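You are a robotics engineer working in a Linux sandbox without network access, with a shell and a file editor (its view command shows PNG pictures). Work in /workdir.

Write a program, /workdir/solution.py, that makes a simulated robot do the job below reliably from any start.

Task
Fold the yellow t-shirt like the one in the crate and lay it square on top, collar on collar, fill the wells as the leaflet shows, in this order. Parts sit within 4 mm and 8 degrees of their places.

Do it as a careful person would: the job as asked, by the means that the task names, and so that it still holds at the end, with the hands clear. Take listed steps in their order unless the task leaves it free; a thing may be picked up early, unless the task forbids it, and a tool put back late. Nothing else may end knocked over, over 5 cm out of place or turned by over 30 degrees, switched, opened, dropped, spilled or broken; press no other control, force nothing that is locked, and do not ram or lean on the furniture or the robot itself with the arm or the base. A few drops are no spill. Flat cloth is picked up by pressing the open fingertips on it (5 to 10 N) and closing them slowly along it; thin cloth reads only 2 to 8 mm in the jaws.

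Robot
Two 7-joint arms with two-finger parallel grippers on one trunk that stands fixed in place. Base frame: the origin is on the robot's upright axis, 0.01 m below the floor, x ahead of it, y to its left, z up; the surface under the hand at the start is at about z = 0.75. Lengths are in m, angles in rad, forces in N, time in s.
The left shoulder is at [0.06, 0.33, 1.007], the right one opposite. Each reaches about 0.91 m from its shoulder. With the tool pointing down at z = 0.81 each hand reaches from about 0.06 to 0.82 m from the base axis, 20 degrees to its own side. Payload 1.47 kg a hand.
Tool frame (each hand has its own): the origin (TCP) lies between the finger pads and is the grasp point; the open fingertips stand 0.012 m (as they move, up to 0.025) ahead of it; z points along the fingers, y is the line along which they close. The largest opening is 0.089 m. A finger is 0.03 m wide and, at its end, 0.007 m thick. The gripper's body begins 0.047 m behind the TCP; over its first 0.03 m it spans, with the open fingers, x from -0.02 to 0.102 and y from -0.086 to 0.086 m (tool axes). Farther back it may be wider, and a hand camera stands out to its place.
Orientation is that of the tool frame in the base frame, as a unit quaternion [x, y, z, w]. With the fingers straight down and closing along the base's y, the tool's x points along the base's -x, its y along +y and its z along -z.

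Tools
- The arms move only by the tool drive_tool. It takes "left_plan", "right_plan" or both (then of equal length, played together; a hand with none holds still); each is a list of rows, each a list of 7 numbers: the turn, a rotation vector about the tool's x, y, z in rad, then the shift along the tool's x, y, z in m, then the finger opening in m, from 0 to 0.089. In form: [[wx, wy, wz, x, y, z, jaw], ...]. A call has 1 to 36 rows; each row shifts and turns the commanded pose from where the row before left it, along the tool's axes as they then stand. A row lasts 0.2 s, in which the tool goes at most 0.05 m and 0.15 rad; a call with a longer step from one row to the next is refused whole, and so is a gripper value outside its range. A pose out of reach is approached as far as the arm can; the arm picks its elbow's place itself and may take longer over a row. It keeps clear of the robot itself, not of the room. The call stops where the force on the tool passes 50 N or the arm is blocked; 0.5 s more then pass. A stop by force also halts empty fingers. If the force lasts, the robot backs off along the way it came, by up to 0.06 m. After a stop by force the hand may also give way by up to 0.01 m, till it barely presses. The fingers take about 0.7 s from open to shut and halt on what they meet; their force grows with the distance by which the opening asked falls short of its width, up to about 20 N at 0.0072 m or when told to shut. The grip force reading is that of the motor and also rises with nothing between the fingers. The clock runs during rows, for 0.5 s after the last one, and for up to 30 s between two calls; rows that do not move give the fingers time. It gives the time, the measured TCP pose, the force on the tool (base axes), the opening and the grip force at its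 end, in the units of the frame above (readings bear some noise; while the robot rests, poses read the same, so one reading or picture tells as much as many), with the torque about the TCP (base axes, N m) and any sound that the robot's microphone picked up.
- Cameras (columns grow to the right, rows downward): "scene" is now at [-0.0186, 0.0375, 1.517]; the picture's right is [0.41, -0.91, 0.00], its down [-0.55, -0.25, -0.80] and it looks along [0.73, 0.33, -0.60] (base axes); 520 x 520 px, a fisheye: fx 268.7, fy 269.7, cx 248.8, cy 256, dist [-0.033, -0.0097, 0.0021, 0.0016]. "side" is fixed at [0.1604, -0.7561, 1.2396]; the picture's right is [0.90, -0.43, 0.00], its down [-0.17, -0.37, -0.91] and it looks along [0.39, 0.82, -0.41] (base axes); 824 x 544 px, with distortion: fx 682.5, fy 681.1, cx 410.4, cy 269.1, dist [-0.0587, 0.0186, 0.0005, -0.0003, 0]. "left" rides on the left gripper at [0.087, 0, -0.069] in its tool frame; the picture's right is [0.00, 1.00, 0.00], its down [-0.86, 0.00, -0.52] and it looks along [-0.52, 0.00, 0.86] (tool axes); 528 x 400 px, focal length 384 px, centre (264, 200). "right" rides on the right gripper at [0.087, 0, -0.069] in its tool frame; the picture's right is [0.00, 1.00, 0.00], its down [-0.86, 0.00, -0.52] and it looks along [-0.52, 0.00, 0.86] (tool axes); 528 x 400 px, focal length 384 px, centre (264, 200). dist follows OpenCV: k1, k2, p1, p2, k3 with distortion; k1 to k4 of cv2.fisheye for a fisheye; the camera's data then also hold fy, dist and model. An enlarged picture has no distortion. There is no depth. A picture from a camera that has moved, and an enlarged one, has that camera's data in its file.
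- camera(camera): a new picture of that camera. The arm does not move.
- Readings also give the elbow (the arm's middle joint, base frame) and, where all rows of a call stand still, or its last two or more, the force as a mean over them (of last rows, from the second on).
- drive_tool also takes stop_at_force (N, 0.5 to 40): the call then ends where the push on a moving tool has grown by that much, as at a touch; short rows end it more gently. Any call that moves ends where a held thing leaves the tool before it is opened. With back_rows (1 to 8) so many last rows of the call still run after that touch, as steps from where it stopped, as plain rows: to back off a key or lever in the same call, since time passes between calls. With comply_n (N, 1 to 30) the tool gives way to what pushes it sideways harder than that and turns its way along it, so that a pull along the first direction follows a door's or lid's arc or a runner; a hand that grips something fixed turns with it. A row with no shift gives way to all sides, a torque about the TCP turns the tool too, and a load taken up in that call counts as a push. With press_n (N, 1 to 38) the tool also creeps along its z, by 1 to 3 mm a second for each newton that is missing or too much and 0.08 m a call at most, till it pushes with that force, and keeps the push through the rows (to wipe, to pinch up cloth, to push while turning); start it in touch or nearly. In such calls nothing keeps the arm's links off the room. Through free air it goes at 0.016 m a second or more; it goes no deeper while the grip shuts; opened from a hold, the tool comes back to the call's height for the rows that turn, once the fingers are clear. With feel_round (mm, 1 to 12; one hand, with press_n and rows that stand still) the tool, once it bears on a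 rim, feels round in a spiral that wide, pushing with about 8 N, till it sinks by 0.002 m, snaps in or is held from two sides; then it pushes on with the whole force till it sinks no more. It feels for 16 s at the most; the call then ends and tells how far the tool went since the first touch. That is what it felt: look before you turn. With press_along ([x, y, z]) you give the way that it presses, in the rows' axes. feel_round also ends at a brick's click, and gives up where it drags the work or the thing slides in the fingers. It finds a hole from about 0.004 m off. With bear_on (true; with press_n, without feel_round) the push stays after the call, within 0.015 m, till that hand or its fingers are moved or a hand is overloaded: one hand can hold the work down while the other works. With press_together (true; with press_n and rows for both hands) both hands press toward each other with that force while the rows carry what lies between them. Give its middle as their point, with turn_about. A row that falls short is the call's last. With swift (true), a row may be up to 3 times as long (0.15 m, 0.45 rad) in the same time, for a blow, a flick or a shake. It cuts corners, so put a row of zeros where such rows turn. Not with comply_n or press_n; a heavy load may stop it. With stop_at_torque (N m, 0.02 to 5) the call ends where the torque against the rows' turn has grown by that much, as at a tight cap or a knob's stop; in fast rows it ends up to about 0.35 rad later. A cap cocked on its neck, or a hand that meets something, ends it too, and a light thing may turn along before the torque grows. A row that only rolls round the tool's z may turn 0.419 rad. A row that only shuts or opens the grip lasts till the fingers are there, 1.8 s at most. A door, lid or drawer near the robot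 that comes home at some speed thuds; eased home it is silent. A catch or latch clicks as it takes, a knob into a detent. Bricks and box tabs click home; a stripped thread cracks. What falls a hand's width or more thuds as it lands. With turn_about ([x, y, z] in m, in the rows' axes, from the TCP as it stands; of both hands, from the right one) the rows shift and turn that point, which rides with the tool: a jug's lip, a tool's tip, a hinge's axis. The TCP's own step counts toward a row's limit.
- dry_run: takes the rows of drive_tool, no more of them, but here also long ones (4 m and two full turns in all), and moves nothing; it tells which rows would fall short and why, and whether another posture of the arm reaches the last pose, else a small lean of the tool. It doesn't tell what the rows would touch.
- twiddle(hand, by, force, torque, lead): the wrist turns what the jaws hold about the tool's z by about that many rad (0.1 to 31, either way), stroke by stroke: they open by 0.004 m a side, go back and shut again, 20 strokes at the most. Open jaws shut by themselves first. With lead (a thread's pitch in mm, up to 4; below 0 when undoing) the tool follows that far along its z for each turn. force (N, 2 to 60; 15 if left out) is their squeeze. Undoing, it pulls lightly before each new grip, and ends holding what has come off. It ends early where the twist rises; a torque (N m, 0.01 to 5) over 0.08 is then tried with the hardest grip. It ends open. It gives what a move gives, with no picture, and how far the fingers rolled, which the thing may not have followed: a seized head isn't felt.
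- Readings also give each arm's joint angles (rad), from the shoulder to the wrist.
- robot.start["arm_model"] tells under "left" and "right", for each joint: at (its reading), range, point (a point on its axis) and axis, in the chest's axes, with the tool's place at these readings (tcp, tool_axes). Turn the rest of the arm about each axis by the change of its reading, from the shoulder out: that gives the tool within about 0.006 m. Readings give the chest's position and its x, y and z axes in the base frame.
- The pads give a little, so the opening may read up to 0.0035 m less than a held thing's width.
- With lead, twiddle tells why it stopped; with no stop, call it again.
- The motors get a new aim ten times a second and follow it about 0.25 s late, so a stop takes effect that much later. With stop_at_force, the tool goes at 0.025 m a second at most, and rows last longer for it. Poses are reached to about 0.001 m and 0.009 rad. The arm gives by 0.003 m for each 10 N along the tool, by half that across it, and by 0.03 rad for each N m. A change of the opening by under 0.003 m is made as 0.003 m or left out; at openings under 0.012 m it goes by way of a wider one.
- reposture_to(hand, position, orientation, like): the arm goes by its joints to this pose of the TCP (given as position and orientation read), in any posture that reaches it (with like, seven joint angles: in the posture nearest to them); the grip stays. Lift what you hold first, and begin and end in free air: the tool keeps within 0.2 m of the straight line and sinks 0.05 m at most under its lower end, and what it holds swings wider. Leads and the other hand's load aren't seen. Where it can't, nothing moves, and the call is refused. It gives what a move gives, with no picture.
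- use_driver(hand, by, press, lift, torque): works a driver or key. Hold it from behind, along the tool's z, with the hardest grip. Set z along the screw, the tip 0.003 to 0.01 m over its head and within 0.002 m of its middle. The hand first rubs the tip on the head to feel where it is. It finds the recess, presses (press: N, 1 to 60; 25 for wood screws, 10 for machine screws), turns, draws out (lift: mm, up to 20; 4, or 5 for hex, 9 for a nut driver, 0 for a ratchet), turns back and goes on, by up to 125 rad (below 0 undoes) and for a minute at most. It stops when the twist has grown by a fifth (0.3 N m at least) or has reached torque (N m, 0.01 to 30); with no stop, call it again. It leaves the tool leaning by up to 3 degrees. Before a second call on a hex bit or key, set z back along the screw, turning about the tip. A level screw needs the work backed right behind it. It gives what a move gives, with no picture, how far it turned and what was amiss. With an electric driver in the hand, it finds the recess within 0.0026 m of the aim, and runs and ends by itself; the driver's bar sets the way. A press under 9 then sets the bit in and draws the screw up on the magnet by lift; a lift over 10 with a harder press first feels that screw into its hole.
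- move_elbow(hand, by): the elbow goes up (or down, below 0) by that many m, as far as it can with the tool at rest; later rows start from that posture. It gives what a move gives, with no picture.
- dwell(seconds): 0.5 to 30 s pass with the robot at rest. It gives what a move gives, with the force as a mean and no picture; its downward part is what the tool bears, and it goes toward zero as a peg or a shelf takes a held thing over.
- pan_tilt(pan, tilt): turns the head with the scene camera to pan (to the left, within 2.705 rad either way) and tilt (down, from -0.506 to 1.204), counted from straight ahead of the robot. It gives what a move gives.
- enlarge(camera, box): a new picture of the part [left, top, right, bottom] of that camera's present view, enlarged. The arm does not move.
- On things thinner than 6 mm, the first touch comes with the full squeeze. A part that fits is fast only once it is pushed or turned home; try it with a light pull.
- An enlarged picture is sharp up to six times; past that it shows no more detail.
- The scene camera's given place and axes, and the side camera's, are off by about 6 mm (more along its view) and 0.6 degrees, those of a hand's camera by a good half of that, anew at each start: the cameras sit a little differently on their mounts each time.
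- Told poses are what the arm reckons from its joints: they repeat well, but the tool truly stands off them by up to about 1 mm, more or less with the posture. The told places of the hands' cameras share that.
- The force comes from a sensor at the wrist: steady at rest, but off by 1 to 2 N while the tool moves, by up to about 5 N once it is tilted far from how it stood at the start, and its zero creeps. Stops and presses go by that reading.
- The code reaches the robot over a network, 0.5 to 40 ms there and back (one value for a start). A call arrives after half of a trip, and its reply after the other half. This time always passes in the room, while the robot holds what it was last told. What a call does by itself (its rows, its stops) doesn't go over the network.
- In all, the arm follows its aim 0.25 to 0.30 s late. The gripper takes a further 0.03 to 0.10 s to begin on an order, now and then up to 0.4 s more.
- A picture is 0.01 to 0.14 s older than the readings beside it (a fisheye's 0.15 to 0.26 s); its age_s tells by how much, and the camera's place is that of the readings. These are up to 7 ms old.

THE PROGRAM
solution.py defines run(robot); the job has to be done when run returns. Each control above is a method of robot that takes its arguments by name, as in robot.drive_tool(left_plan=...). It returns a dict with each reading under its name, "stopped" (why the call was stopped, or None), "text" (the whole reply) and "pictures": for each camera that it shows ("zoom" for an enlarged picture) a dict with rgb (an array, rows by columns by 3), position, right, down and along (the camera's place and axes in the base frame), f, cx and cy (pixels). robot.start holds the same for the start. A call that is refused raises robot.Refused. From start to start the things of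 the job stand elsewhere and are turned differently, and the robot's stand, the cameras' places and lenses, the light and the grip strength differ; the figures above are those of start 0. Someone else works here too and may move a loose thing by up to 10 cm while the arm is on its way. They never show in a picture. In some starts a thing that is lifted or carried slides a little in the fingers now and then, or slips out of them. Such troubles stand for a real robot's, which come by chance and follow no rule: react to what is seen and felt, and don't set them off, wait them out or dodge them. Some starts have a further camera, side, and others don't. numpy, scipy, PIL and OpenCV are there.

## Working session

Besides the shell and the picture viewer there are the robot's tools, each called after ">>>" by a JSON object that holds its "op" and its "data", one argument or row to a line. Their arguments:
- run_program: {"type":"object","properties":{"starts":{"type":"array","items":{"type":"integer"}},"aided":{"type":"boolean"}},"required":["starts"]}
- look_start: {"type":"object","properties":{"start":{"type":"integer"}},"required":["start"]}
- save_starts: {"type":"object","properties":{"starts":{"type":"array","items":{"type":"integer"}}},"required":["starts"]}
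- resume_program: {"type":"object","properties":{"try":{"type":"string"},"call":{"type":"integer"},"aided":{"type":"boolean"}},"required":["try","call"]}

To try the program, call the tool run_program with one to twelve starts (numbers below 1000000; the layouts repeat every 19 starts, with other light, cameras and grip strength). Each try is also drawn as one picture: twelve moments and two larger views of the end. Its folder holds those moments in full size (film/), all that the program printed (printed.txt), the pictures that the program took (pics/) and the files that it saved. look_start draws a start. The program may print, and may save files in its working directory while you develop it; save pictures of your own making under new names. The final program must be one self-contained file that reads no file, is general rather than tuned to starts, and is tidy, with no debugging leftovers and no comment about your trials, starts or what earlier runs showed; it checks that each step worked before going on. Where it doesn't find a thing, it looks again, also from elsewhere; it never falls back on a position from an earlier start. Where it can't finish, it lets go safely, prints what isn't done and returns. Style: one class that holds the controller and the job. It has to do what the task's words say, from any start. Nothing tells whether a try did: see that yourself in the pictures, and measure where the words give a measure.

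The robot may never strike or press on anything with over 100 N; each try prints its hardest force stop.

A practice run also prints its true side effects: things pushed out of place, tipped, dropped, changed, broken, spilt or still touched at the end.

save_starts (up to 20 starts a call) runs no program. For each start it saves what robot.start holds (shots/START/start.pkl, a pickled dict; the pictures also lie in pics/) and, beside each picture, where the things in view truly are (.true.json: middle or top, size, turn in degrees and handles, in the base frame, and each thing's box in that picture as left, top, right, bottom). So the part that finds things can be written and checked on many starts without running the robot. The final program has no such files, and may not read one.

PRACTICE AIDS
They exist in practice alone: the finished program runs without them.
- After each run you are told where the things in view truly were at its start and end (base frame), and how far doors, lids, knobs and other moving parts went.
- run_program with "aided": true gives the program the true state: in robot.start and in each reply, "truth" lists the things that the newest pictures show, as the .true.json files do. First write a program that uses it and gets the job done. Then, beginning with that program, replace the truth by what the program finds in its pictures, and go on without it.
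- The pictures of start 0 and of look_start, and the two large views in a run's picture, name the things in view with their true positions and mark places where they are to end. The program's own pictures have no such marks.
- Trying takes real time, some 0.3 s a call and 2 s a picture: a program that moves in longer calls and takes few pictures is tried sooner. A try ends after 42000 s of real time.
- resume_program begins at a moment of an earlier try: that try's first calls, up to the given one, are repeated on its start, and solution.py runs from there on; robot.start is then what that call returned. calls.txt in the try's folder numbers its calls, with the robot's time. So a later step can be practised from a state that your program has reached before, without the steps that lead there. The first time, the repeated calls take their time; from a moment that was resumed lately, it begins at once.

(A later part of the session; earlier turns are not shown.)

>>> {"op": "run_program", "data": {
  "starts": [468,469,470,471,472,341,342,391,344,345,406,347],
  "aided": true
}}

```text
start 468: the program ran to its end; ended at 188 s after 131 calls; force stops 0; side effects: farm tee is still touched; picture: runs/025_start468/film.png
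truly, at the start (base frame, m): yellow t-shirt middle [0.618, 0.437, 0.771], its own corners (two of the hem, then the upper outer ends) [[0.559, 0.429, 0.75], [0.597, 0.467, 0.746], [0.619, 0.402, 0.745], [0.654, 0.578, 0.751]], the middle of its top edge [0.667, 0.464, 0.746], 20% lying open; coffee tin middle [0.539, -0.23, 0.792], turned -155.0 degrees; honey jar middle [0.549, -0.112, 0.777], turned 104.0 degrees; nut tin middle [0.532, -0.397, 0.772], turned -76.0 degrees; soap carton middle [0.554, -0.036, 0.779], turned 80.0 degrees
truly, at the end (base frame, m): yellow t-shirt middle [0.688, 0.405, 0.753], its own corners (two of the hem, then the upper outer ends) [[0.804, 0.343, 0.763], [0.721, 0.166, 0.747], [0.676, 0.187, 0.759], [0.676, 0.698, 0.755]], the middle of its top edge [0.713, 0.426, 0.767], 47% lying open; coffee tin middle [0.539, -0.23, 0.792], turned -155.0 degrees; honey jar middle [0.549, -0.112, 0.777], turned 104.0 degrees; nut tin middle [0.532, -0.397, 0.772], turned -76.0 degrees; soap carton middle [0.622, -0.405, 0.779], turned 1.0 degrees; folded yellow t-shirt middle [0.744, -0.108, 0.763], turned -90.0 degrees; gift crate middle [0.748, -0.157, 0.762], turned -90.0 degrees
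RuntimeError('the left arm falls short')

start 469: the program ran to its end; ended at 208 s after 148 calls; force stops 0; side effects: farm tee is still touched; picture: runs/025_start469/film.png
truly, at the start (base frame, m): yellow t-shirt middle [0.67, 0.317, 0.767], its own corners (two of the hem, then the upper outer ends) [[0.611, 0.313, 0.746], [0.65, 0.349, 0.742], [0.669, 0.282, 0.742], [0.715, 0.456, 0.748]], the middle of its top edge [0.72, 0.341, 0.742], 21% lying open; coffee tin middle [0.466, -0.247, 0.788], turned -179.0 degrees; honey jar middle [0.444, -0.131, 0.773], turned -75.0 degrees; nut tin middle [0.41, -0.386, 0.769], turned -109.0 degrees; soap carton middle [0.461, -0.025, 0.776], turned 100.0 degrees; folded yellow t-shirt middle [0.664, -0.228, 0.759], turned -96.0 degrees; gift crate middle [0.663, -0.278, 0.759], turned -95.0 degrees
truly, at the end (base frame, m): yellow t-shirt middle [0.662, 0.291, 0.75], its own corners (two of the hem, then the upper outer ends) [[0.685, 0.203, 0.785], [0.741, 0.06, 0.742], [0.499, 0.105, 0.753], [0.672, 0.583, 0.745]], the middle of its top edge [0.681, 0.313, 0.757], 50% lying open; coffee tin middle [0.466, -0.247, 0.788], turned -179.0 degrees; honey jar middle [0.426, -0.476, 0.773], turned -121.0 degrees; nut tin middle [0.41, -0.386, 0.769], turned -109.0 degrees; soap carton middle [0.502, -0.514, 0.776], turned -5.0 degrees; folded yellow t-shirt middle [0.664, -0.228, 0.759], turned -96.0 degrees
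RuntimeError('the left arm falls short')

start 470: the program ran to its end; ended at 444 s after 316 calls; force stops 0; side effects: none; picture: runs/025_start470/film.png
truly, at the start (base frame, m): yellow t-shirt middle [0.624, 0.377, 0.77], its own corners (two of the hem, then the upper outer ends) [[0.581, 0.337, 0.749], [0.589, 0.39, 0.745], [0.645, 0.349, 0.744], [0.572, 0.514, 0.751]], the middle of its top edge [0.648, 0.427, 0.745], 20% lying open; coffee tin middle [0.472, -0.267, 0.791], turned 8.0 degrees; honey jar middle [0.559, 0.149, 0.776], turned 93.0 degrees; nut tin middle [0.564, -0.444, 0.771], turned 86.0 degrees; soap carton middle [0.476, -0.149, 0.778], turned 85.0 degrees; folded yellow t-shirt middle [0.709, -0.148, 0.762], turned -93.0 degrees; gift crate middle [0.71, -0.198, 0.761], turned -92.0 degrees
truly, at the end (base frame, m): yellow t-shirt middle [0.542, 0.302, 0.751], its own corners (two of the hem, then the upper outer ends) [[0.758, 0.471, 0.745], [0.749, 0.125, 0.751], [0.482, 0.051, 0.76], [0.474, 0.556, 0.761]], the middle of its top edge [0.503, 0.308, 0.749], 69% lying open; coffee tin middle [0.472, -0.267, 0.791], turned 8.0 degrees; honey jar middle [0.623, 0.105, 0.765], turned 51.0 degrees; nut tin middle [0.564, -0.444, 0.771], turned 86.0 degrees; soap carton middle [0.476, -0.149, 0.778], turned 85.0 degrees
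RuntimeError('the shirt does not come to lie flat')

start 471: the program ran to its end; ended at 239 s after 169 calls; force stops 0; side effects: none; picture: runs/025_start471/film.png
truly, at the start (base frame, m): yellow t-shirt middle [0.639, 0.482, 0.771], its own corners (two of the hem, then the upper outer ends) [[0.589, 0.45, 0.75], [0.607, 0.501, 0.746], [0.655, 0.451, 0.745], [0.611, 0.626, 0.751]], the middle of its top edge [0.672, 0.527, 0.746], 20% lying open; coffee tin middle [0.524, -0.252, 0.792], turned -132.0 degrees; honey jar middle [0.527, -0.061, 0.777], turned 51.0 degrees; nut tin middle [0.542, -0.396, 0.772], turned 108.0 degrees; soap carton middle [0.551, -0.134, 0.779], turned -106.0 degrees
truly, at the end (base frame, m): yellow t-shirt middle [0.611, 0.302, 0.748], its own corners (two of the hem, then the upper outer ends) [[0.838, 0.504, 0.746], [0.869, 0.153, 0.746], [0.5, 0.045, 0.756], [0.469, 0.531, 0.753]], the middle of its top edge [0.406, 0.273, 0.755], 92% lying open; coffee tin middle [0.524, -0.252, 0.792], turned -132.0 degrees; honey jar middle [0.631, -0.436, 0.777], turned -24.0 degrees; nut tin middle [0.542, -0.396, 0.772], turned 108.0 degrees; soap carton middle [0.551, -0.134, 0.779], turned -106.0 degrees
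RuntimeError('the left arm falls short')

start 472: the program ran to its end; ended at 184 s after 129 calls; force stops 0; side effects: farm tee is still touched; picture: runs/025_start472/film.png
truly, at the start (base frame, m): yellow t-shirt middle [0.749, 0.433, 0.764], its own corners (two of the hem, then the upper outer ends) [[0.69, 0.421, 0.744], [0.726, 0.462, 0.74], [0.752, 0.398, 0.739], [0.777, 0.576, 0.745]], the middle of its top edge [0.796, 0.462, 0.74], 20% lying open; coffee tin middle [0.474, -0.254, 0.785], turned 105.0 degrees; honey jar middle [0.522, -0.084, 0.77], turned -67.0 degrees; nut tin middle [0.495, -0.425, 0.766], turned 93.0 degrees; soap carton middle [0.526, -0.177, 0.773], turned -113.0 degrees
truly, at the end (base frame, m): yellow t-shirt middle [0.716, 0.317, 0.748], its own corners (two of the hem, then the upper outer ends) [[0.735, 0.231, 0.746], [0.745, 0.112, 0.74], [0.653, 0.105, 0.75], [0.731, 0.596, 0.75]], the middle of its top edge [0.721, 0.326, 0.767], 44% lying open; coffee tin middle [0.474, -0.254, 0.785], turned 105.0 degrees; honey jar middle [0.48, -0.339, 0.77], turned -127.0 degrees; nut tin middle [0.495, -0.425, 0.766], turned 93.0 degrees; soap carton middle [0.526, -0.177, 0.773], turned -113.0 degrees; folded yellow t-shirt middle [0.721, -0.212, 0.756], turned -96.0 degrees; gift crate middle [0.718, -0.262, 0.756], turned -96.0 degrees
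RuntimeError('the left arm falls short')

start 341: the program ran to its end; ended at 148 s after 111 calls; force stops 0; side effects: farm tee is still touched; picture: runs/025_start341/film.png
truly, at the start (base frame, m): yellow t-shirt middle [0.765, 0.374, 0.761], its own corners (two of the hem, then the upper outer ends) [[0.713, 0.346, 0.741], [0.734, 0.395, 0.737], [0.778, 0.342, 0.736], [0.75, 0.519, 0.742]], the middle of its top edge [0.801, 0.416, 0.737], 20% lying open; coffee tin middle [0.542, -0.307, 0.782], turned -84.0 degrees; honey jar middle [0.545, -0.045, 0.767], turned -33.0 degrees; nut tin middle [0.521, -0.49, 0.763], turned -94.0 degrees; soap carton middle [0.53, -0.183, 0.77], turned 57.0 degrees; gift crate middle [0.75, -0.266, 0.753], turned -95.0 degrees; folded yellow t-shirt middle [0.751, -0.216, 0.753], turned -95.0 degrees
truly, at the end (base frame, m): yellow t-shirt middle [0.764, 0.375, 0.76], its own corners (two of the hem, then the upper outer ends) [[0.713, 0.346, 0.741], [0.734, 0.395, 0.737], [0.778, 0.342, 0.736], [0.743, 0.516, 0.743]], the middle of its top edge [0.801, 0.416, 0.737], 20% lying open; coffee tin middle [0.542, -0.307, 0.782], turned -84.0 degrees; honey jar middle [0.512, -0.398, 0.767], turned -49.0 degrees; nut tin middle [0.521, -0.49, 0.763], turned -94.0 degrees; soap carton middle [0.53, -0.183, 0.77], turned 57.0 degrees
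RuntimeError('the left arm falls short')

start 342: the program ran to its end; ended at 170 s after 126 calls; force stops 0; side effects: farm tee is still touched; picture: runs/025_start342/film.png
truly, at the start (base frame, m): yellow t-shirt middle [0.575, 0.616, 0.775], its own corners (two of the hem, then the upper outer ends) [[0.525, 0.583, 0.754], [0.542, 0.634, 0.75], [0.591, 0.585, 0.749], [0.545, 0.759, 0.755]], the middle of its top edge [0.606, 0.661, 0.75], 21% lying open; coffee tin middle [0.452, -0.128, 0.796], turned -78.0 degrees; honey jar middle [0.466, 0.191, 0.781], turned 127.0 degrees; nut tin middle [0.476, -0.235, 0.776], turned -69.0 degrees; soap carton middle [0.588, -0.36, 0.783], turned -87.0 degrees; folded yellow t-shirt middle [0.669, 0.007, 0.767], turned -85.0 degrees; gift crate middle [0.676, -0.042, 0.766], turned -85.0 degrees
truly, at the end (base frame, m): yellow t-shirt middle [0.58, 0.512, 0.76], its own corners (two of the hem, then the upper outer ends) [[0.635, 0.445, 0.787], [0.606, 0.283, 0.754], [0.537, 0.297, 0.754], [0.528, 0.801, 0.753]], the middle of its top edge [0.505, 0.525, 0.764], 44% lying open; coffee tin middle [0.452, -0.128, 0.796], turned -78.0 degrees; honey jar middle [0.452, 0.012, 0.781], turned 112.0 degrees; nut tin middle [0.476, -0.235, 0.776], turned -69.0 degrees; soap carton middle [0.588, -0.36, 0.783], turned -87.0 degrees; folded yellow t-shirt middle [0.669, 0.007, 0.767], turned -85.0 degrees; gift crate middle [0.676, -0.042, 0.766], turned -85.0 degrees
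RuntimeError('the right arm falls short')

start 391: the program ran to its end; ended at 253 s after 184 calls; force stops 0; side effects: farm tee is still touched; picture: runs/025_start391/film.png
truly, at the start (base frame, m): yellow t-shirt middle [0.705, 0.412, 0.76], its own corners (two of the hem, then the upper outer ends) [[0.645, 0.411, 0.74], [0.687, 0.445, 0.736], [0.702, 0.378, 0.735], [0.758, 0.549, 0.741]], the middle of its top edge [0.757, 0.433, 0.736], 20% lying open; coffee tin middle [0.44, -0.295, 0.782], turned 148.0 degrees; honey jar middle [0.51, 0.01, 0.767], turned 116.0 degrees; nut tin middle [0.447, -0.385, 0.762], turned 163.0 degrees; soap carton middle [0.498, -0.098, 0.769], turned 44.0 degrees; folded yellow t-shirt middle [0.703, -0.184, 0.752], turned -94.0 degrees; gift crate middle [0.703, -0.234, 0.752], turned -94.0 degrees
truly, at the end (base frame, m): yellow t-shirt middle [0.69, 0.34, 0.744], its own corners (two of the hem, then the upper outer ends) [[0.688, 0.24, 0.755], [0.778, 0.107, 0.736], [0.535, 0.156, 0.747], [0.703, 0.618, 0.746]], the middle of its top edge [0.716, 0.358, 0.754], 50% lying open; coffee tin middle [0.44, -0.295, 0.782], turned 148.0 degrees; honey jar middle [0.485, -0.225, 0.767], turned 86.0 degrees; nut tin middle [0.447, -0.385, 0.762], turned 163.0 degrees; soap carton middle [0.488, -0.144, 0.769], turned -3.0 degrees; folded yellow t-shirt middle [0.703, -0.184, 0.752], turned -94.0 degrees
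RuntimeError('the left arm falls short')

start 344: the program ran to its end; ended at 262 s after 189 calls; force stops 0; side effects: none; picture: runs/025_start344/film.png
truly, at the start (base frame, m): yellow t-shirt middle [0.602, 0.453, 0.766], its own corners (two of the hem, then the upper outer ends) [[0.548, 0.427, 0.745], [0.572, 0.476, 0.741], [0.614, 0.421, 0.741], [0.593, 0.599, 0.747]], the middle of its top edge [0.64, 0.494, 0.741], 20% lying open; coffee tin middle [0.542, -0.255, 0.787], turned 74.0 degrees; honey jar middle [0.542, 0.045, 0.772], turned -117.0 degrees; nut tin middle [0.546, -0.37, 0.768], turned -167.0 degrees; soap carton middle [0.532, -0.102, 0.775], turned -70.0 degrees
truly, at the end (base frame, m): yellow t-shirt middle [0.651, 0.299, 0.743], its own corners (two of the hem, then the upper outer ends) [[0.887, 0.489, 0.752], [0.908, 0.153, 0.744], [0.543, 0.04, 0.749], [0.509, 0.552, 0.751]], the middle of its top edge [0.449, 0.286, 0.718], 95% lying open; coffee tin middle [0.542, -0.255, 0.787], turned 74.0 degrees; honey jar middle [0.624, -0.427, 0.772], turned -162.0 degrees; nut tin middle [0.551, -0.43, 0.768], turned -176.0 degrees; soap carton middle [0.532, -0.102, 0.775], turned -70.0 degrees
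RuntimeError('the left arm falls short')

start 345: the program ran to its end; ended at 500 s after 349 calls; force stops 0; side effects: none; picture: runs/025_start345/film.png
truly, at the start (base frame, m): yellow t-shirt middle [0.744, 0.413, 0.774], its own corners (two of the hem, then the upper outer ends) [[0.687, 0.395, 0.753], [0.718, 0.439, 0.749], [0.75, 0.378, 0.749], [0.757, 0.558, 0.755]], the middle of its top edge [0.787, 0.447, 0.749], 20% lying open; coffee tin middle [0.545, -0.289, 0.795], turned 40.0 degrees; honey jar middle [0.542, 0.006, 0.78], turned -80.0 degrees; nut tin middle [0.617, -0.496, 0.776], turned 163.0 degrees; soap carton middle [0.553, -0.129, 0.783], turned -69.0 degrees; folded yellow t-shirt middle [0.76, -0.182, 0.766], turned -91.0 degrees; gift crate middle [0.762, -0.231, 0.766], turned -91.0 degrees
truly, at the end (base frame, m): yellow t-shirt middle [0.682, 0.282, 0.757], its own corners (two of the hem, then the upper outer ends) [[0.898, 0.268, 0.765], [0.91, 0.251, 0.761], [0.589, 0.331, 0.787], [0.587, 0.262, 0.771]], the middle of its top edge [0.47, 0.281, 0.743], 46% lying open; coffee tin middle [0.545, -0.289, 0.795], turned 40.0 degrees; honey jar middle [0.542, -0.378, 0.78], turned -152.0 degrees; nut tin middle [0.617, -0.496, 0.776], turned 163.0 degrees; soap carton middle [0.543, -0.158, 0.783], turned 179.0 degrees
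RuntimeError('the shirt is out of reach')

start 406: the program ran to its end; ended at 223 s after 166 calls; force stops 0; side effects: farm tee is still touched; picture: runs/025_start406/film.png
truly, at the start (base frame, m): yellow t-shirt middle [0.672, 0.414, 0.768], its own corners (two of the hem, then the upper outer ends) [[0.614, 0.402, 0.748], [0.648, 0.443, 0.744], [0.676, 0.38, 0.743], [0.697, 0.558, 0.749]], the middle of its top edge [0.718, 0.445, 0.744], 20% lying open; coffee tin middle [0.489, -0.328, 0.789], turned -93.0 degrees; honey jar middle [0.54, 0.057, 0.774], turned 136.0 degrees; nut tin middle [0.514, -0.475, 0.77], turned -77.0 degrees; soap carton middle [0.506, -0.25, 0.777], turned 104.0 degrees; folded yellow t-shirt middle [0.714, -0.161, 0.76], turned -88.0 degrees
truly, at the end (base frame, m): yellow t-shirt middle [0.648, 0.353, 0.753], its own corners (two of the hem, then the upper outer ends) [[0.683, 0.276, 0.748], [0.786, 0.138, 0.744], [0.56, 0.137, 0.749], [0.619, 0.644, 0.749]], the middle of its top edge [0.647, 0.378, 0.762], 44% lying open; coffee tin middle [0.489, -0.328, 0.789], turned -93.0 degrees; honey jar middle [0.498, -0.141, 0.774], turned 91.0 degrees; nut tin middle [0.514, -0.475, 0.77], turned -77.0 degrees; soap carton middle [0.506, -0.25, 0.777], turned 104.0 degrees; folded yellow t-shirt middle [0.714, -0.161, 0.76], turned -88.0 degrees; gift crate middle [0.719, -0.21, 0.76], turned -88.0 degrees
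RuntimeError('the right arm falls short')

start 347: the program ran to its end; ended at 228 s after 160 calls; force stops 1, the hardest at 55 N; side effects: farm tee is still touched; picture: runs/025_start347/film.png
truly, at the start (base frame, m): yellow t-shirt middle [0.538, 0.395, 0.771], its own corners (two of the hem, then the upper outer ends) [[0.483, 0.374, 0.75], [0.511, 0.419, 0.746], [0.547, 0.361, 0.746], [0.542, 0.541, 0.752]], the middle of its top edge [0.58, 0.431, 0.746], 21% lying open; coffee tin middle [0.506, -0.328, 0.792], turned 65.0 degrees; honey jar middle [0.484, -0.128, 0.777], turned -164.0 degrees; nut tin middle [0.595, -0.529, 0.773], turned 84.0 degrees; soap carton middle [0.477, -0.244, 0.78], turned -68.0 degrees; gift crate middle [0.713, -0.282, 0.763], turned -87.0 degrees; folded yellow t-shirt middle [0.708, -0.233, 0.763], turned -88.0 degrees
truly, at the end (base frame, m): yellow t-shirt middle [0.558, 0.205, 0.749], its own corners (two of the hem, then the upper outer ends) [[0.784, 0.366, 0.746], [0.789, 0.034, 0.747], [0.491, -0.053, 0.761], [0.433, 0.463, 0.749]], the middle of its top edge [0.539, 0.218, 0.751], 74% lying open; coffee tin middle [0.506, -0.328, 0.792], turned 65.0 degrees; honey jar middle [0.501, -0.421, 0.777], turned 121.0 degrees; nut tin middle [0.595, -0.529, 0.773], turned 84.0 degrees; soap carton middle [0.477, -0.244, 0.78], turned -68.0 degrees; folded yellow t-shirt middle [0.708, -0.233, 0.763], turned -88.0 degrees; gift crate middle [0.713, -0.282, 0.763], turned -87.0 degrees
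RuntimeError('stopped in row 2 (left hand): the force on the tool passed its limit at 55 N (the readings are from after the stop) (hand on the other arm); the commanded pose is now the measured one')
```

```bash
cd /workdir && python dev/cm.py 025 all obs:1:2:3:4:-6:-2:-1,end:0 8 0.0048 -0.04,-0.2,0.54,0.72
```

```text
(no output)
```

View /workdir/tmp/a.png

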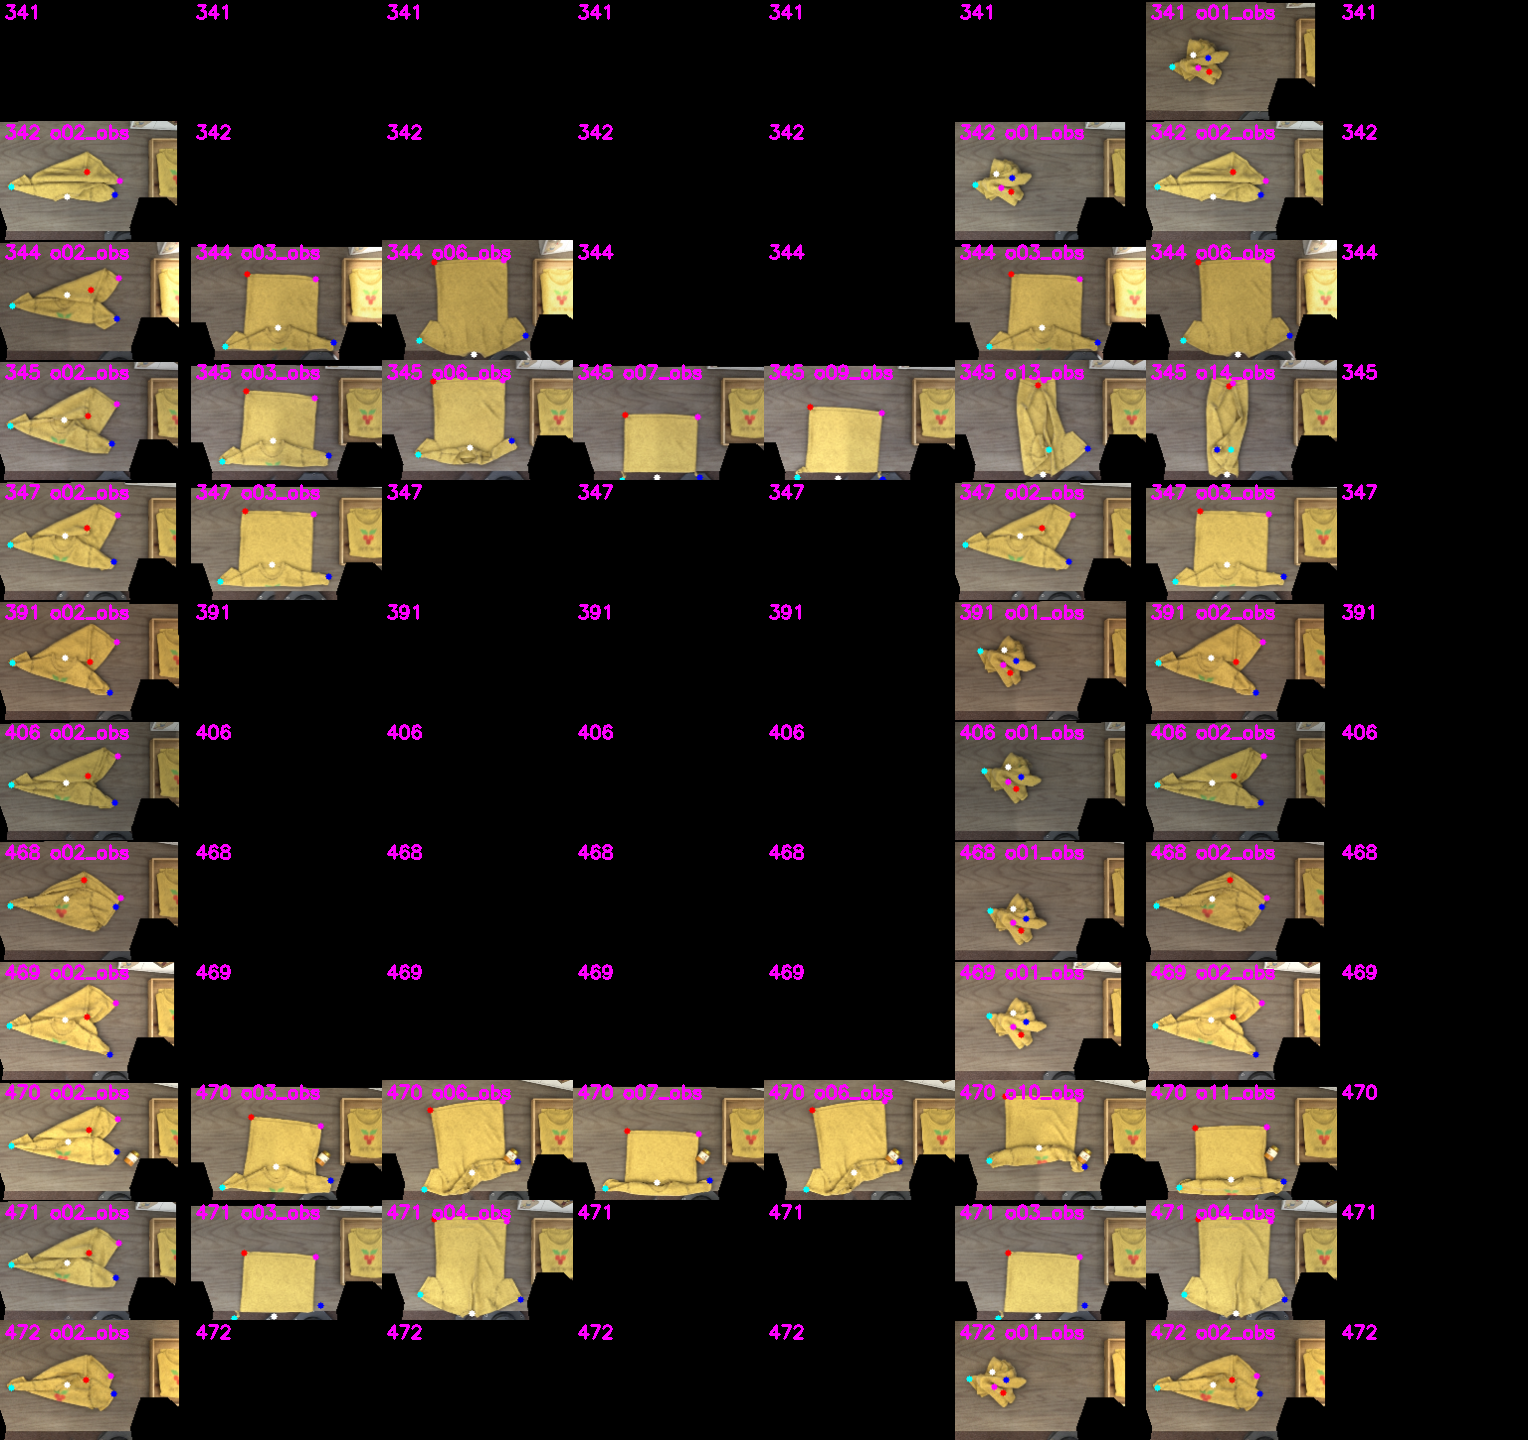

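```bash
cd /workdir && for d in runs/025_start*; do echo "== $d"; grep -E "SHORT|REFUSED|print|Trying" $d/log.txt | head -8; done
```

```text
== runs/025_start341
[148] SHORT left [0.2166 0.5847 0.0396] [0.2131 0.5845 0.0312] [-0.257, 1.091, -0.003, 0.944, 0.014, 1.075, -0.201]
== runs/025_start342
[170] SHORT right [0.1665 0.1763 0.0451] [0.1655 0.1737 0.0362] [1.094, 1.176, -0.157, 0.89, -0.372, 0.757, 1.077]
== runs/025_start344
[184] print 4.0743
[262] SHORT left [0.4042 0.4556 0.0451] [0.4007 0.4552 0.0352] [-0.209, 1.176, 0.038, 0.972, 0.084, 0.468, -0.204]
== runs/025_start345
[225] print 3.6862
[318] print 0.0
[379] print 0.0
== runs/025_start347
[190] print 3.9491
== runs/025_start391
[253] SHORT left [0.239  0.672  0.0413] [0.2361 0.6708 0.0336] [-0.44, 1.105, 0.014, 0.922, 0.01, 1.082, -0.485]
== runs/025_start406
Trying again: the honey jar is not in the fingers
[223] SHORT right [0.1331 0.1719 0.0406] [0.1306 0.1698 0.0323] [0.768, 0.981, 0.0, 1.115, 0.0, 1.058, 0.866]
== runs/025_start468
[188] SHORT left [0.2281 0.6759 0.042 ] [0.2257 0.6747 0.0338] [-0.548, 1.107, -0.007, 0.895, 0.066, 1.066, -0.524]
== runs/025_start469
[208] SHORT left [0.2227 0.678  0.0406] [0.2176 0.6778 0.0304] [-0.386, 0.911, -0.005, 1.25, -0.003, 0.997, -0.384]
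== runs/025_start470
Trying again: stopped in row 6 (right hand): the held thing left the tool; the commanded pose is now the measured one
[212] print 4.0215
[302] print 0.0
[360] print 0.8624
[419] print 1.6329
== runs/025_start471
[178] REFUSED right it found no way there; nothing moved [-0.487, -0.569, -0.009, 2.309, -0.007, 1.201, 0.009] [ 0.7845  1.1431 -0.0107  0.4    -0.0273  1.5596  0.8384]
[192] print 2.9423
[239] SHORT left [0.425  0.4581 0.0444] [0.4212 0.4587 0.0338] [-0.223, 1.101, 0.014, 1.0, 0.042, 0.709, -0.154]
== runs/025_start472
[184] SHORT left [0.2162 0.6775 0.0426] [0.2132 0.6769 0.0339] [-0.401, 1.087, 0.003, 0.969, 0.052, 0.96, -0.337]
```

```bash
cd /workdir && wc -l src/*.py dev/*.py && cat src/00_head.py src/05_util.py src/10_motion.py
```

```text
    37 src/00_head.py
    76 src/05_util.py
    24 src/06_shapes.py
   265 src/10_motion.py
    74 src/20_see.py
    45 src/22_cal.py
    76 src/24_fit.py
   210 src/30_parts.py
    88 src/40_clothsee.py
   201 src/45_cloth.py
    51 src/60_job.py
   213 dev/base.py
    62 dev/cam.py
    29 dev/cm.py
    14 dev/d1.py
     9 dev/d2.py
    16 dev/d3.py
    12 dev/d4.py
    21 dev/e1.py
    52 dev/e10.py
    61 dev/e11.py
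    56 dev/e12.py
    23 dev/e13.py
    26 dev/e2.py
    25 dev/e3.py
    29 dev/e4.py
    44 dev/e5.py
    40 dev/e6.py
    58 dev/e7.py
    37 dev/e8.py
    57 dev/e9.py
     9 dev/ed.py
    21 dev/hm.py
    24 dev/hooks.py
    33 dev/lib2.py
    59 dev/lib3.py
    16 dev/mont.py
    31 dev/off.py
     3 dev/pick.py
    17 dev/show.py
  1147 dev/sol.py
    11 dev/tail.py
     6 dev/truth.py
  3408 total
"""Pack a gift crate: fold a t-shirt onto the one in the crate, then stand four parts in their wells."""
from collections import namedtuple
from itertools import islice

import cv2
import numpy as np
from scipy.ndimage import binary_fill_holes
from scipy.optimize import least_squares, minimize
from scipy.spatial.transform import Rotation

HANDS = ('left', 'right')
SIDE = dict(left=1, right=-1)
UP = np.array([0.0, 0.0, 1.0])
WIDE = 0.089                                # largest opening of the jaws
LENS = np.array([0.087, 0.0, -0.069])       # hand camera in the tool frame
LENS_TILT = 0.543                           # lean of the tool at which its camera looks straight down
WRIST = 0.247                               # from the wrist to the TCP
WRIST_REACH = 0.632                         # usable distance from shoulder to wrist

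CRATE = (0.0, 0.0, 0.311, 0.371)            # shapes in the crate's frame: x away from the robot, y to the left
CRATE_INSIDE = (0.0, 0.0, 0.295, 0.355)
RIM, STRIP, FLOOR = 0.036, 0.027, 0.008     # heights of the crate's rim, the top of its wells and its floor
PILE, PILE_TOP = (0.0, 0.05, 0.244, 0.215), 0.029
HEM = 0.470                                 # depth on the bench at which the spread shirt has its hem
CELL = 0.002                                # grid on which cloth is mapped

# In the leaflet's order: footprint, outline of the top, height, colour of the side, and the well.
Part = namedtuple('Part', 'size top height colour well')
PARTS = {'coffee tin': Part((0.052,), (0.052,), 0.095, 'red', (-0.1085, -0.1306, 0.054)),
         'honey jar': Part((0.044,), (0.0385,), 0.065, 'amber', (-0.036, -0.1306, 0.046)),
         'nut tin': Part((0.056,), (0.056,), 0.056, 'blue', (0.0362, -0.1306, 0.058)),
         'soap carton': Part((0.05, 0.028), (0.05, 0.028), 0.07, 'white', (0.1093, -0.1306, 0.052, 0.03))}

# The left half of the shirt's outline when it lies flat, from the middle of its hem, with the collar toward the robot.
SHIRT = np.array([(0, 0), (0, 0.175), (-0.283, 0.17), (-0.27, 0.207), (-0.36, 0.265), (-0.472, 0.053), (-0.458, 0)])




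def unit(v):
    v = np.asarray(v, float)
    return v / max(np.linalg.norm(v), 1e-9)


def norm(v):
    return np.linalg.norm(v, axis=-1)


def heading(v):
    return float(np.arctan2(v[1], v[0]))


def ray(angle):
    return np.stack([np.cos(angle), np.sin(angle)], -1)


def wrap(angle, period=2 * np.pi):
    return (angle + period / 2) % period - period / 2


def at(xy, z):
    """Points of the plane, set at height z."""
    xy = np.asarray(xy, float)
    return np.concatenate([xy, np.broadcast_to(np.asarray(z, float)[..., None], xy.shape[:-1] + (1,))], -1)


def outward(frame, points):
    """Points given in a plane frame (x, y, turn), in the frame around it."""
    c, s = ray(frame[2])
    return np.asarray(points, float) @ np.array([[c, s], [-s, c]]) + frame[:2]


def inward(frame, points):
    c, s = ray(frame[2])
    return (np.asarray(points, float) - frame[:2]) @ np.array([[c, -s], [s, c]])


def tilt(lean, toward):
    """The turn that swings something pointing down toward the given heading."""
    return Rotation.from_rotvec(lean * np.array([np.sin(toward), -np.cos(toward), 0.0]))


def tool(yaw, lean=0.0, toward=None):
    """Fingers down with the camera side toward yaw, then leaning toward yaw or another heading."""
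    return tilt(lean, yaw if toward is None else toward) * Rotation.from_euler('xz', [np.pi, yaw])


def grid(low, high, cell):
    """Points of a rectangle of the plane, as an array of x by y by 2."""
    return np.stack(np.meshgrid(*[np.arange(a, b, cell) for a, b in zip(low, high)], indexing='ij'), -1)


def disc(radius):
    return cv2.getStructuringElement(cv2.MORPH_ELLIPSE, (2 * radius + 1,) * 2)


def blobs(mask):
    """The connected pieces of a mask, largest first."""
    count, labels, stats, _ = cv2.connectedComponentsWithStats(mask.astype(np.uint8))
    return [labels == i for i in sorted(range(1, count), key=lambda i: -stats[i, cv2.CC_STAT_AREA])[:12]]


def colours(rgb):
    """Masks of the colours that matter here. In the sun, yellow is clipped in red and green."""
    r, g, b = np.moveaxis(rgb.astype(np.float32) + 4, -1, 0)
    return dict(yellow=((b < 0.68 * g) & (g > 0.72 * r) & (g < 1.06 * r) & (g > 35)) | ((g > 250) & (b < 0.85 * g)),
                red=(r > 1.45 * g) & (r > 1.45 * b) & (g < 1.3 * b) & (r > 35),
                amber=(b < 0.72 * g) & (g < 1.02 * r) & (r > 35),
                green=(g > 1.06 * r) & (g > 1.2 * b) & (g > 35),
                blue=(b > 1.3 * r) & (b > 1.1 * g) & (b > 25),
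                white=(b > 0.78 * r) & (b < 1.3 * r) & (g > 60))




class Packer:
    """Controller and job. Once the bench is found, x runs from its front edge to the back,
    y from the crate's left wall to the left and z from its top upward."""

    def __init__(self, robot):
        self.robot = robot
        self.last = robot.start
        self.model = robot.start.get('arm_model')
        self.origin = np.array([0.0, 0.0, 0.745])
        self.axes = Rotation.identity()
        self.jaw = {h: WIDE for h in HANDS}
        self.holding = set()
        self.parked = set(HANDS)
        self.mount = {h: np.zeros(6) for h in HANDS}
        self.crate = None
        self.bench = grid([-0.02, -0.3], [0.6, 0.82], CELL)
        self.shots = []
        self.cloth = None
        self.parts = {}
        self.done = []

    # ------------------------------------------------------------------ moving

    def note(self, *words):
        print('[%.0f]' % self.last['time'], *[np.round(w, 4) if isinstance(w, (np.ndarray, float, np.floating)) else w for w in words], flush=True)

    def local(self, point):
        return self.axes.inv().apply(np.asarray(point, float) - self.origin)

    def pose(self, h):
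        return self.local(self.last[h + '_position']), self.axes.inv() * Rotation.from_quat(self.last[h + '_orientation'])

    def width(self, h):
        return self.last[h + '_grip_width']

    def load(self, h):
        return self.last[h + '_wrist_force'][2]

    def shoulder(self, h):
        return self.local([0.06, 0.33 if h == 'left' else -0.33, 1.007])

    def bearing(self, h, point):
        return heading(np.asarray(point)[:2] - self.shoulder(h)[:2])

    def distance(self, h, point):
        return float(norm(np.asarray(point)[:2] - self.shoulder(h)[:2]))

    def stretch(self, h, p, R):
        """How far the wrist is from the shoulder with the tool at this pose."""
        z = R.apply(UP)
        v = p - WRIST * z - self.shoulder(h)
        return float(np.hypot(v @ z, norm(v - (v @ z) * z) - 0.076))

    @staticmethod
    def tip(jaw):
        """How far the fingertips stand ahead of the TCP at this opening."""
        return np.sqrt(0.055 ** 2 - (jaw / 2 - 0.009) ** 2) - 0.030

    def fingertips(self, h):
        p, R = self.pose(h)
        return p + R.apply(UP * self.tip(self.jaw[h]))

    def tips_at(self, xy, z, R, jaw):
        """The way point that has the fingertips over xy, their lowest corner at height z."""
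        low = abs(R.apply([0.015, 0, 0])[2]) + abs(R.apply([0, jaw / 2 + 0.004, 0])[2])
        return at(xy, z + low) - R.apply(UP * self.tip(jaw)), R, jaw

    def over(self, h, xy, z, yaw, jaw=0.0, lean=0.0):
        """Like tips_at, with the tool leaning away from the shoulder as much as the reach asks for."""
        yaw = np.clip(yaw, self.bearing(h, xy) - 2.8, self.bearing(h, xy) + 2.8)
        for lean in np.arange(lean, 1.7, 0.03):
            way = self.tips_at(xy, z, tool(yaw, lean, self.bearing(h, xy)), jaw)
            if self.stretch(h, *way[:2]) < WRIST_REACH - 0.006 or lean > 1.0 + 2.5 * z:
                break
        return way

    def yaw(self, h):
        """Heading of the tool's camera side, counted so that it lies within the wrist's turn."""
        p, R = self.pose(h)
        return self.yaw_of(h, p, R)

    def yaw_of(self, h, p, R):
        q = R.as_quat()
        return self.bearing(h, p) + wrap(2 * np.arctan2(q[1], q[0]) - self.bearing(h, p))

    def rows(self, ways, step, turn):
        """Rows of drive_tool that lead through way points (position, orientation, opening)."""
        now = {h: (*self.pose(h), self.jaw[h]) for h in ways}
        rows = {h: [] for h in ways}
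        for goals in zip(*ways.values()):
            goals = dict(zip(ways, goals))
            spin = {h: (now[h][1].inv() * goals[h][1]).as_rotvec() for h in ways}
            n = int(max(max(norm(goals[h][0] - now[h][0]) / step, norm(spin[h]) / turn) for h in ways)) + 1
            for h in ways:
                (p, R, jaw), (q, _, opening) = now[h], goals[h]
                for i in range(n):
                    shift = (R * Rotation.from_rotvec(spin[h] * i / n)).inv().apply((q - p) / n)
                    gap = np.clip(jaw + (opening - jaw) * (i + 1) / n, 0, WIDE)
                    rows[h].append([float(x) for x in (*spin[h] / n, *shift, gap)])
            now = goals
        return rows

    def move(self, ways, step=0.048, rest=0, slack=0.02, **options):
        """Drive through way points, {hand: [way, ...]}. Tells whether a stop that was asked for ended it.
        Raises RuntimeError where something held is lost, or the arm is stopped otherwise or falls short."""
        swift = step > 0.05
        if swift:
            options['swift'] = True
        rows = self.rows(ways, step, 0.4 if swift else 0.148)
        for h in ways:
            rows[h] += [[0.0] * 6 + rows[h][-1][6:]] * rest
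        for first in range(0, len(rows[h]), 36):
            plans = {h + '_plan': rows[h][first:first + 36] for h in ways}
            self.last = self.robot.drive_tool(**plans, **options)
            self.jaw.update({h: plans[h + '_plan'][-1][6] for h in ways})
            why = self.last['stopped']
            if not why:
                continue
            if 'left the tool' in why and not self.holding & set(ways):
                return self.move({h: w[-1:] for h, w in ways.items()}, step, rest, slack, **options)
            if 'asked' in why:
                return True
            raise RuntimeError(why)
        for h in ways:
            if norm(self.pose(h)[0] - ways[h][-1][0]) > slack:
                self.note('SHORT', h, ways[h][-1][0], self.pose(h)[0], self.last[h + '_joint angles'])
                raise RuntimeError('the %s arm falls short' % h)
        return False

    def go(self, h, *ways, **options):
        return self.move({h: list(ways)}, **options)

    def shifted(self, h, by, jaw=None):
        p, R = self.pose(h)
        return p + by, R, self.jaw[h] if jaw is None else jaw

    def arrived(self, h, way, within=0.004):
        p, R = self.pose(h)
        return norm(p - way[0]) < within and (R.inv() * way[1]).magnitude() < 0.06

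    def posture(self, h, way):
        """Joint angles that reach a way point with the elbow up and the forearm hardly rolled."""
        arm = self.model[h]
        goal = self.axes.apply(way[0]) + self.origin - self.last['chest position']

        def misses(angles):
            p, R = np.array(arm['tcp']), Rotation.from_matrix(np.transpose(arm['tool_axes']))
            for point, axis, by in reversed(list(zip(arm['point'], arm['axis'], angles - arm['at']))):
                turn = Rotation.from_rotvec(by * unit(axis))
                p, R = point + turn.apply(p - point), turn * R
            return [*p - goal, *0.3 * ((self.axes * way[1]).inv() * R).as_rotvec(), 0.01 * angles[2], 0.006 * angles[4]]

        swing, roll = heading(goal - arm['point'][0]), self.bearing(h, way[0]) - self.yaw_of(h, *way[:2])
        guess = [-SIDE[h] * swing, 0.2, 0, 1.6, 0, 0.8, -SIDE[h] * np.clip(roll, -3, 3)]
        return least_squares(misses, guess, bounds=np.transpose(arm['range']), max_nfev=15).x

    def swing(self, h, way):
        """Go toward a way point by the joints wherever a straight move would twist the arm out of its posture."""
        now, like = self.last[h + '_joint angles'], self.posture(h, way)
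        if (min(abs(now[1]), abs(like[1])) > 0.25 and now[1] * like[1] > 0
                and max(abs(now[k] - like[k]) for k in (2, 4)) < 0.9 and abs(now[6] - like[6]) < 4):
            return
        try:
            self.last = self.robot.reposture_to(hand=h, position=(self.axes.apply(way[0]) + self.origin).tolist(),
                                                orientation=(self.axes * way[1]).as_quat().tolist(), like=like.tolist())
        except self.robot.Refused as e:
            self.note('REFUSED', h, e, now, like)
            return
        if self.last['stopped']:
            raise RuntimeError(self.last['stopped'])

    def travel(self, goals, clear=0.17, slack=0.008):
        """Take hands through free air to {hand: way}: up to a clear height, across, and down.
        A hand that has nothing to do is first put aside."""
        for h in set(HANDS) - set(goals) - self.parked - self.holding:
            self.park(h)
        self.parked -= set(goals)
        self.glide(goals, clear)
        if slack < np.inf and not all(self.arrived(h, goal) for h, goal in goals.items()):
            self.move({h: [goal] for h, goal in goals.items()}, rest=1, slack=slack)

    def glide(self, goals, clear=0.17):
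        low = {h: [self.shifted(h, UP * (clear - self.pose(h)[0][2]))] for h in goals if self.pose(h)[0][2] < clear - 0.01}
        if low:
            self.move(low, 0.1, slack=0.05)
        ways = {}
        for h, (q, S, jaw) in goals.items():
            top = at(q[:2], max(q[2], clear))
            self.swing(h, (at(q[:2], max(q[2], 0.18)), S))
            p, R = self.pose(h)
            a, b = self.yaw(h), self.yaw_of(h, q, S)
            leans = [(X * tool(y).inv()).as_rotvec() for X, y in ((R, a), (S, b))]
            middle = Rotation.from_rotvec(np.mean(leans, 0)) * tool((a + b) / 2)
            ways[h] = [((p + top) / 2, middle, jaw), (top, S, jaw), (q, S, jaw)]
        self.move(ways, 0.13, slack=np.inf)

    def rest_pose(self, h):
        out = SIDE[h] * 0.5 - self.axes.as_rotvec()[2]
        return at(self.shoulder(h)[:2] + 0.36 * ray(out), 0.33), tool(out, 0.2), WIDE

    def park(self, *hands):
        self.glide({h: self.rest_pose(h) for h in hands})
        self.parked |= set(hands)

    # ------------------------------------------------------------------ pictures

    def picture(self, h):
        """A picture of a hand's camera, with what is needed to project into it."""
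        shot = self.robot.camera(camera=h)['pictures'][h]
        return dict(hand=h, rgb=np.ascontiguousarray(shot['rgb']), f=shot['f'], position=np.array(shot['position']),
                    centre=np.array([shot['cx'], shot['cy']]) - 0.5,
                    axes=np.array([shot['right'], shot['down'], shot['along']]).T)

    def camera(self, shot):
        """Place and axes of a picture's camera, corrected for how it sits on its mount."""
        mount = self.mount[shot['hand']]
        axes = self.axes.inv().as_matrix() @ shot['axes'] @ Rotation.from_rotvec(mount[3:]).as_matrix()
        return self.local(shot['position'] + shot['axes'] @ mount[:3]), axes

    def project(self, shot, points):
        eye, axes = self.camera(shot)
        v = (points - eye) @ axes
        return (shot['f'] * v[..., :2] / np.maximum(v[..., 2:], 1e-3) + shot['centre']).astype(np.float32)

    def sight(self, shot, pixels):
        """The camera's place and the directions in which it sees these pixels."""
        eye, axes = self.camera(shot)
        v = at((pixels - shot['centre']) / shot['f'], 1.0) @ axes.T
        return eye, v / norm(v)[..., None]

    @staticmethod
    def unhidden(shot):
        """1 where the open fingers do not cover the picture."""
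        seen = np.ones(shot['rgb'].shape[:2], np.float32)
        finger = np.array([[1.2, 0.8], [1.2, 0.6], [0.60, 0.10], [0.38, 0.10], [0.30, 0.34], [0.36, 0.8]])
        for side in (1, -1):
            cv2.fillPoly(seen, [(finger * [side, 1] * shot['f'] + shot['centre']).astype(np.int32)], 0)
        return seen

    def sample(self, shot, image, points):
        """What an image made from this picture holds at a 2-D array of points."""
        return cv2.remap(image, self.project(shot, points), None, cv2.INTER_LINEAR)

    def view_pose(self, h, point, distance, yaw, slant):
        """The pose that looks at a point from as near to this slant as the arm allows."""
        for slant in sorted(np.arange(-0.3, 1.2, 0.02), key=lambda s: abs(s - slant)):
            swing = tilt(slant, self.bearing(h, point))
            R = swing * tool(yaw, LENS_TILT)
            p = point + swing.apply(UP * distance) - R.apply(LENS)
            ahead = (p - R.apply(UP * WRIST) - self.shoulder(h))[:2] @ ray(self.bearing(h, point))
            if ahead > 0.16 and self.stretch(h, p, R) < WRIST_REACH - 0.015:
                break
        return p, R, WIDE

    def look(self, h, xy, distance, turn=0.0, slant=0.0, z=0.0):
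        """Take a picture of a place, the camera's side turned by so much from straight away from the shoulder."""
        way = self.view_pose(h, at(xy, z), distance, self.bearing(h, xy) + turn, slant)
        self.travel({h: way}, slack=np.inf)
        self.go(h, self.shifted(h, 0))
        return self.picture(h)

    def nearer(self, xy):
        return min(HANDS, key=lambda h: self.distance(h, xy))
```

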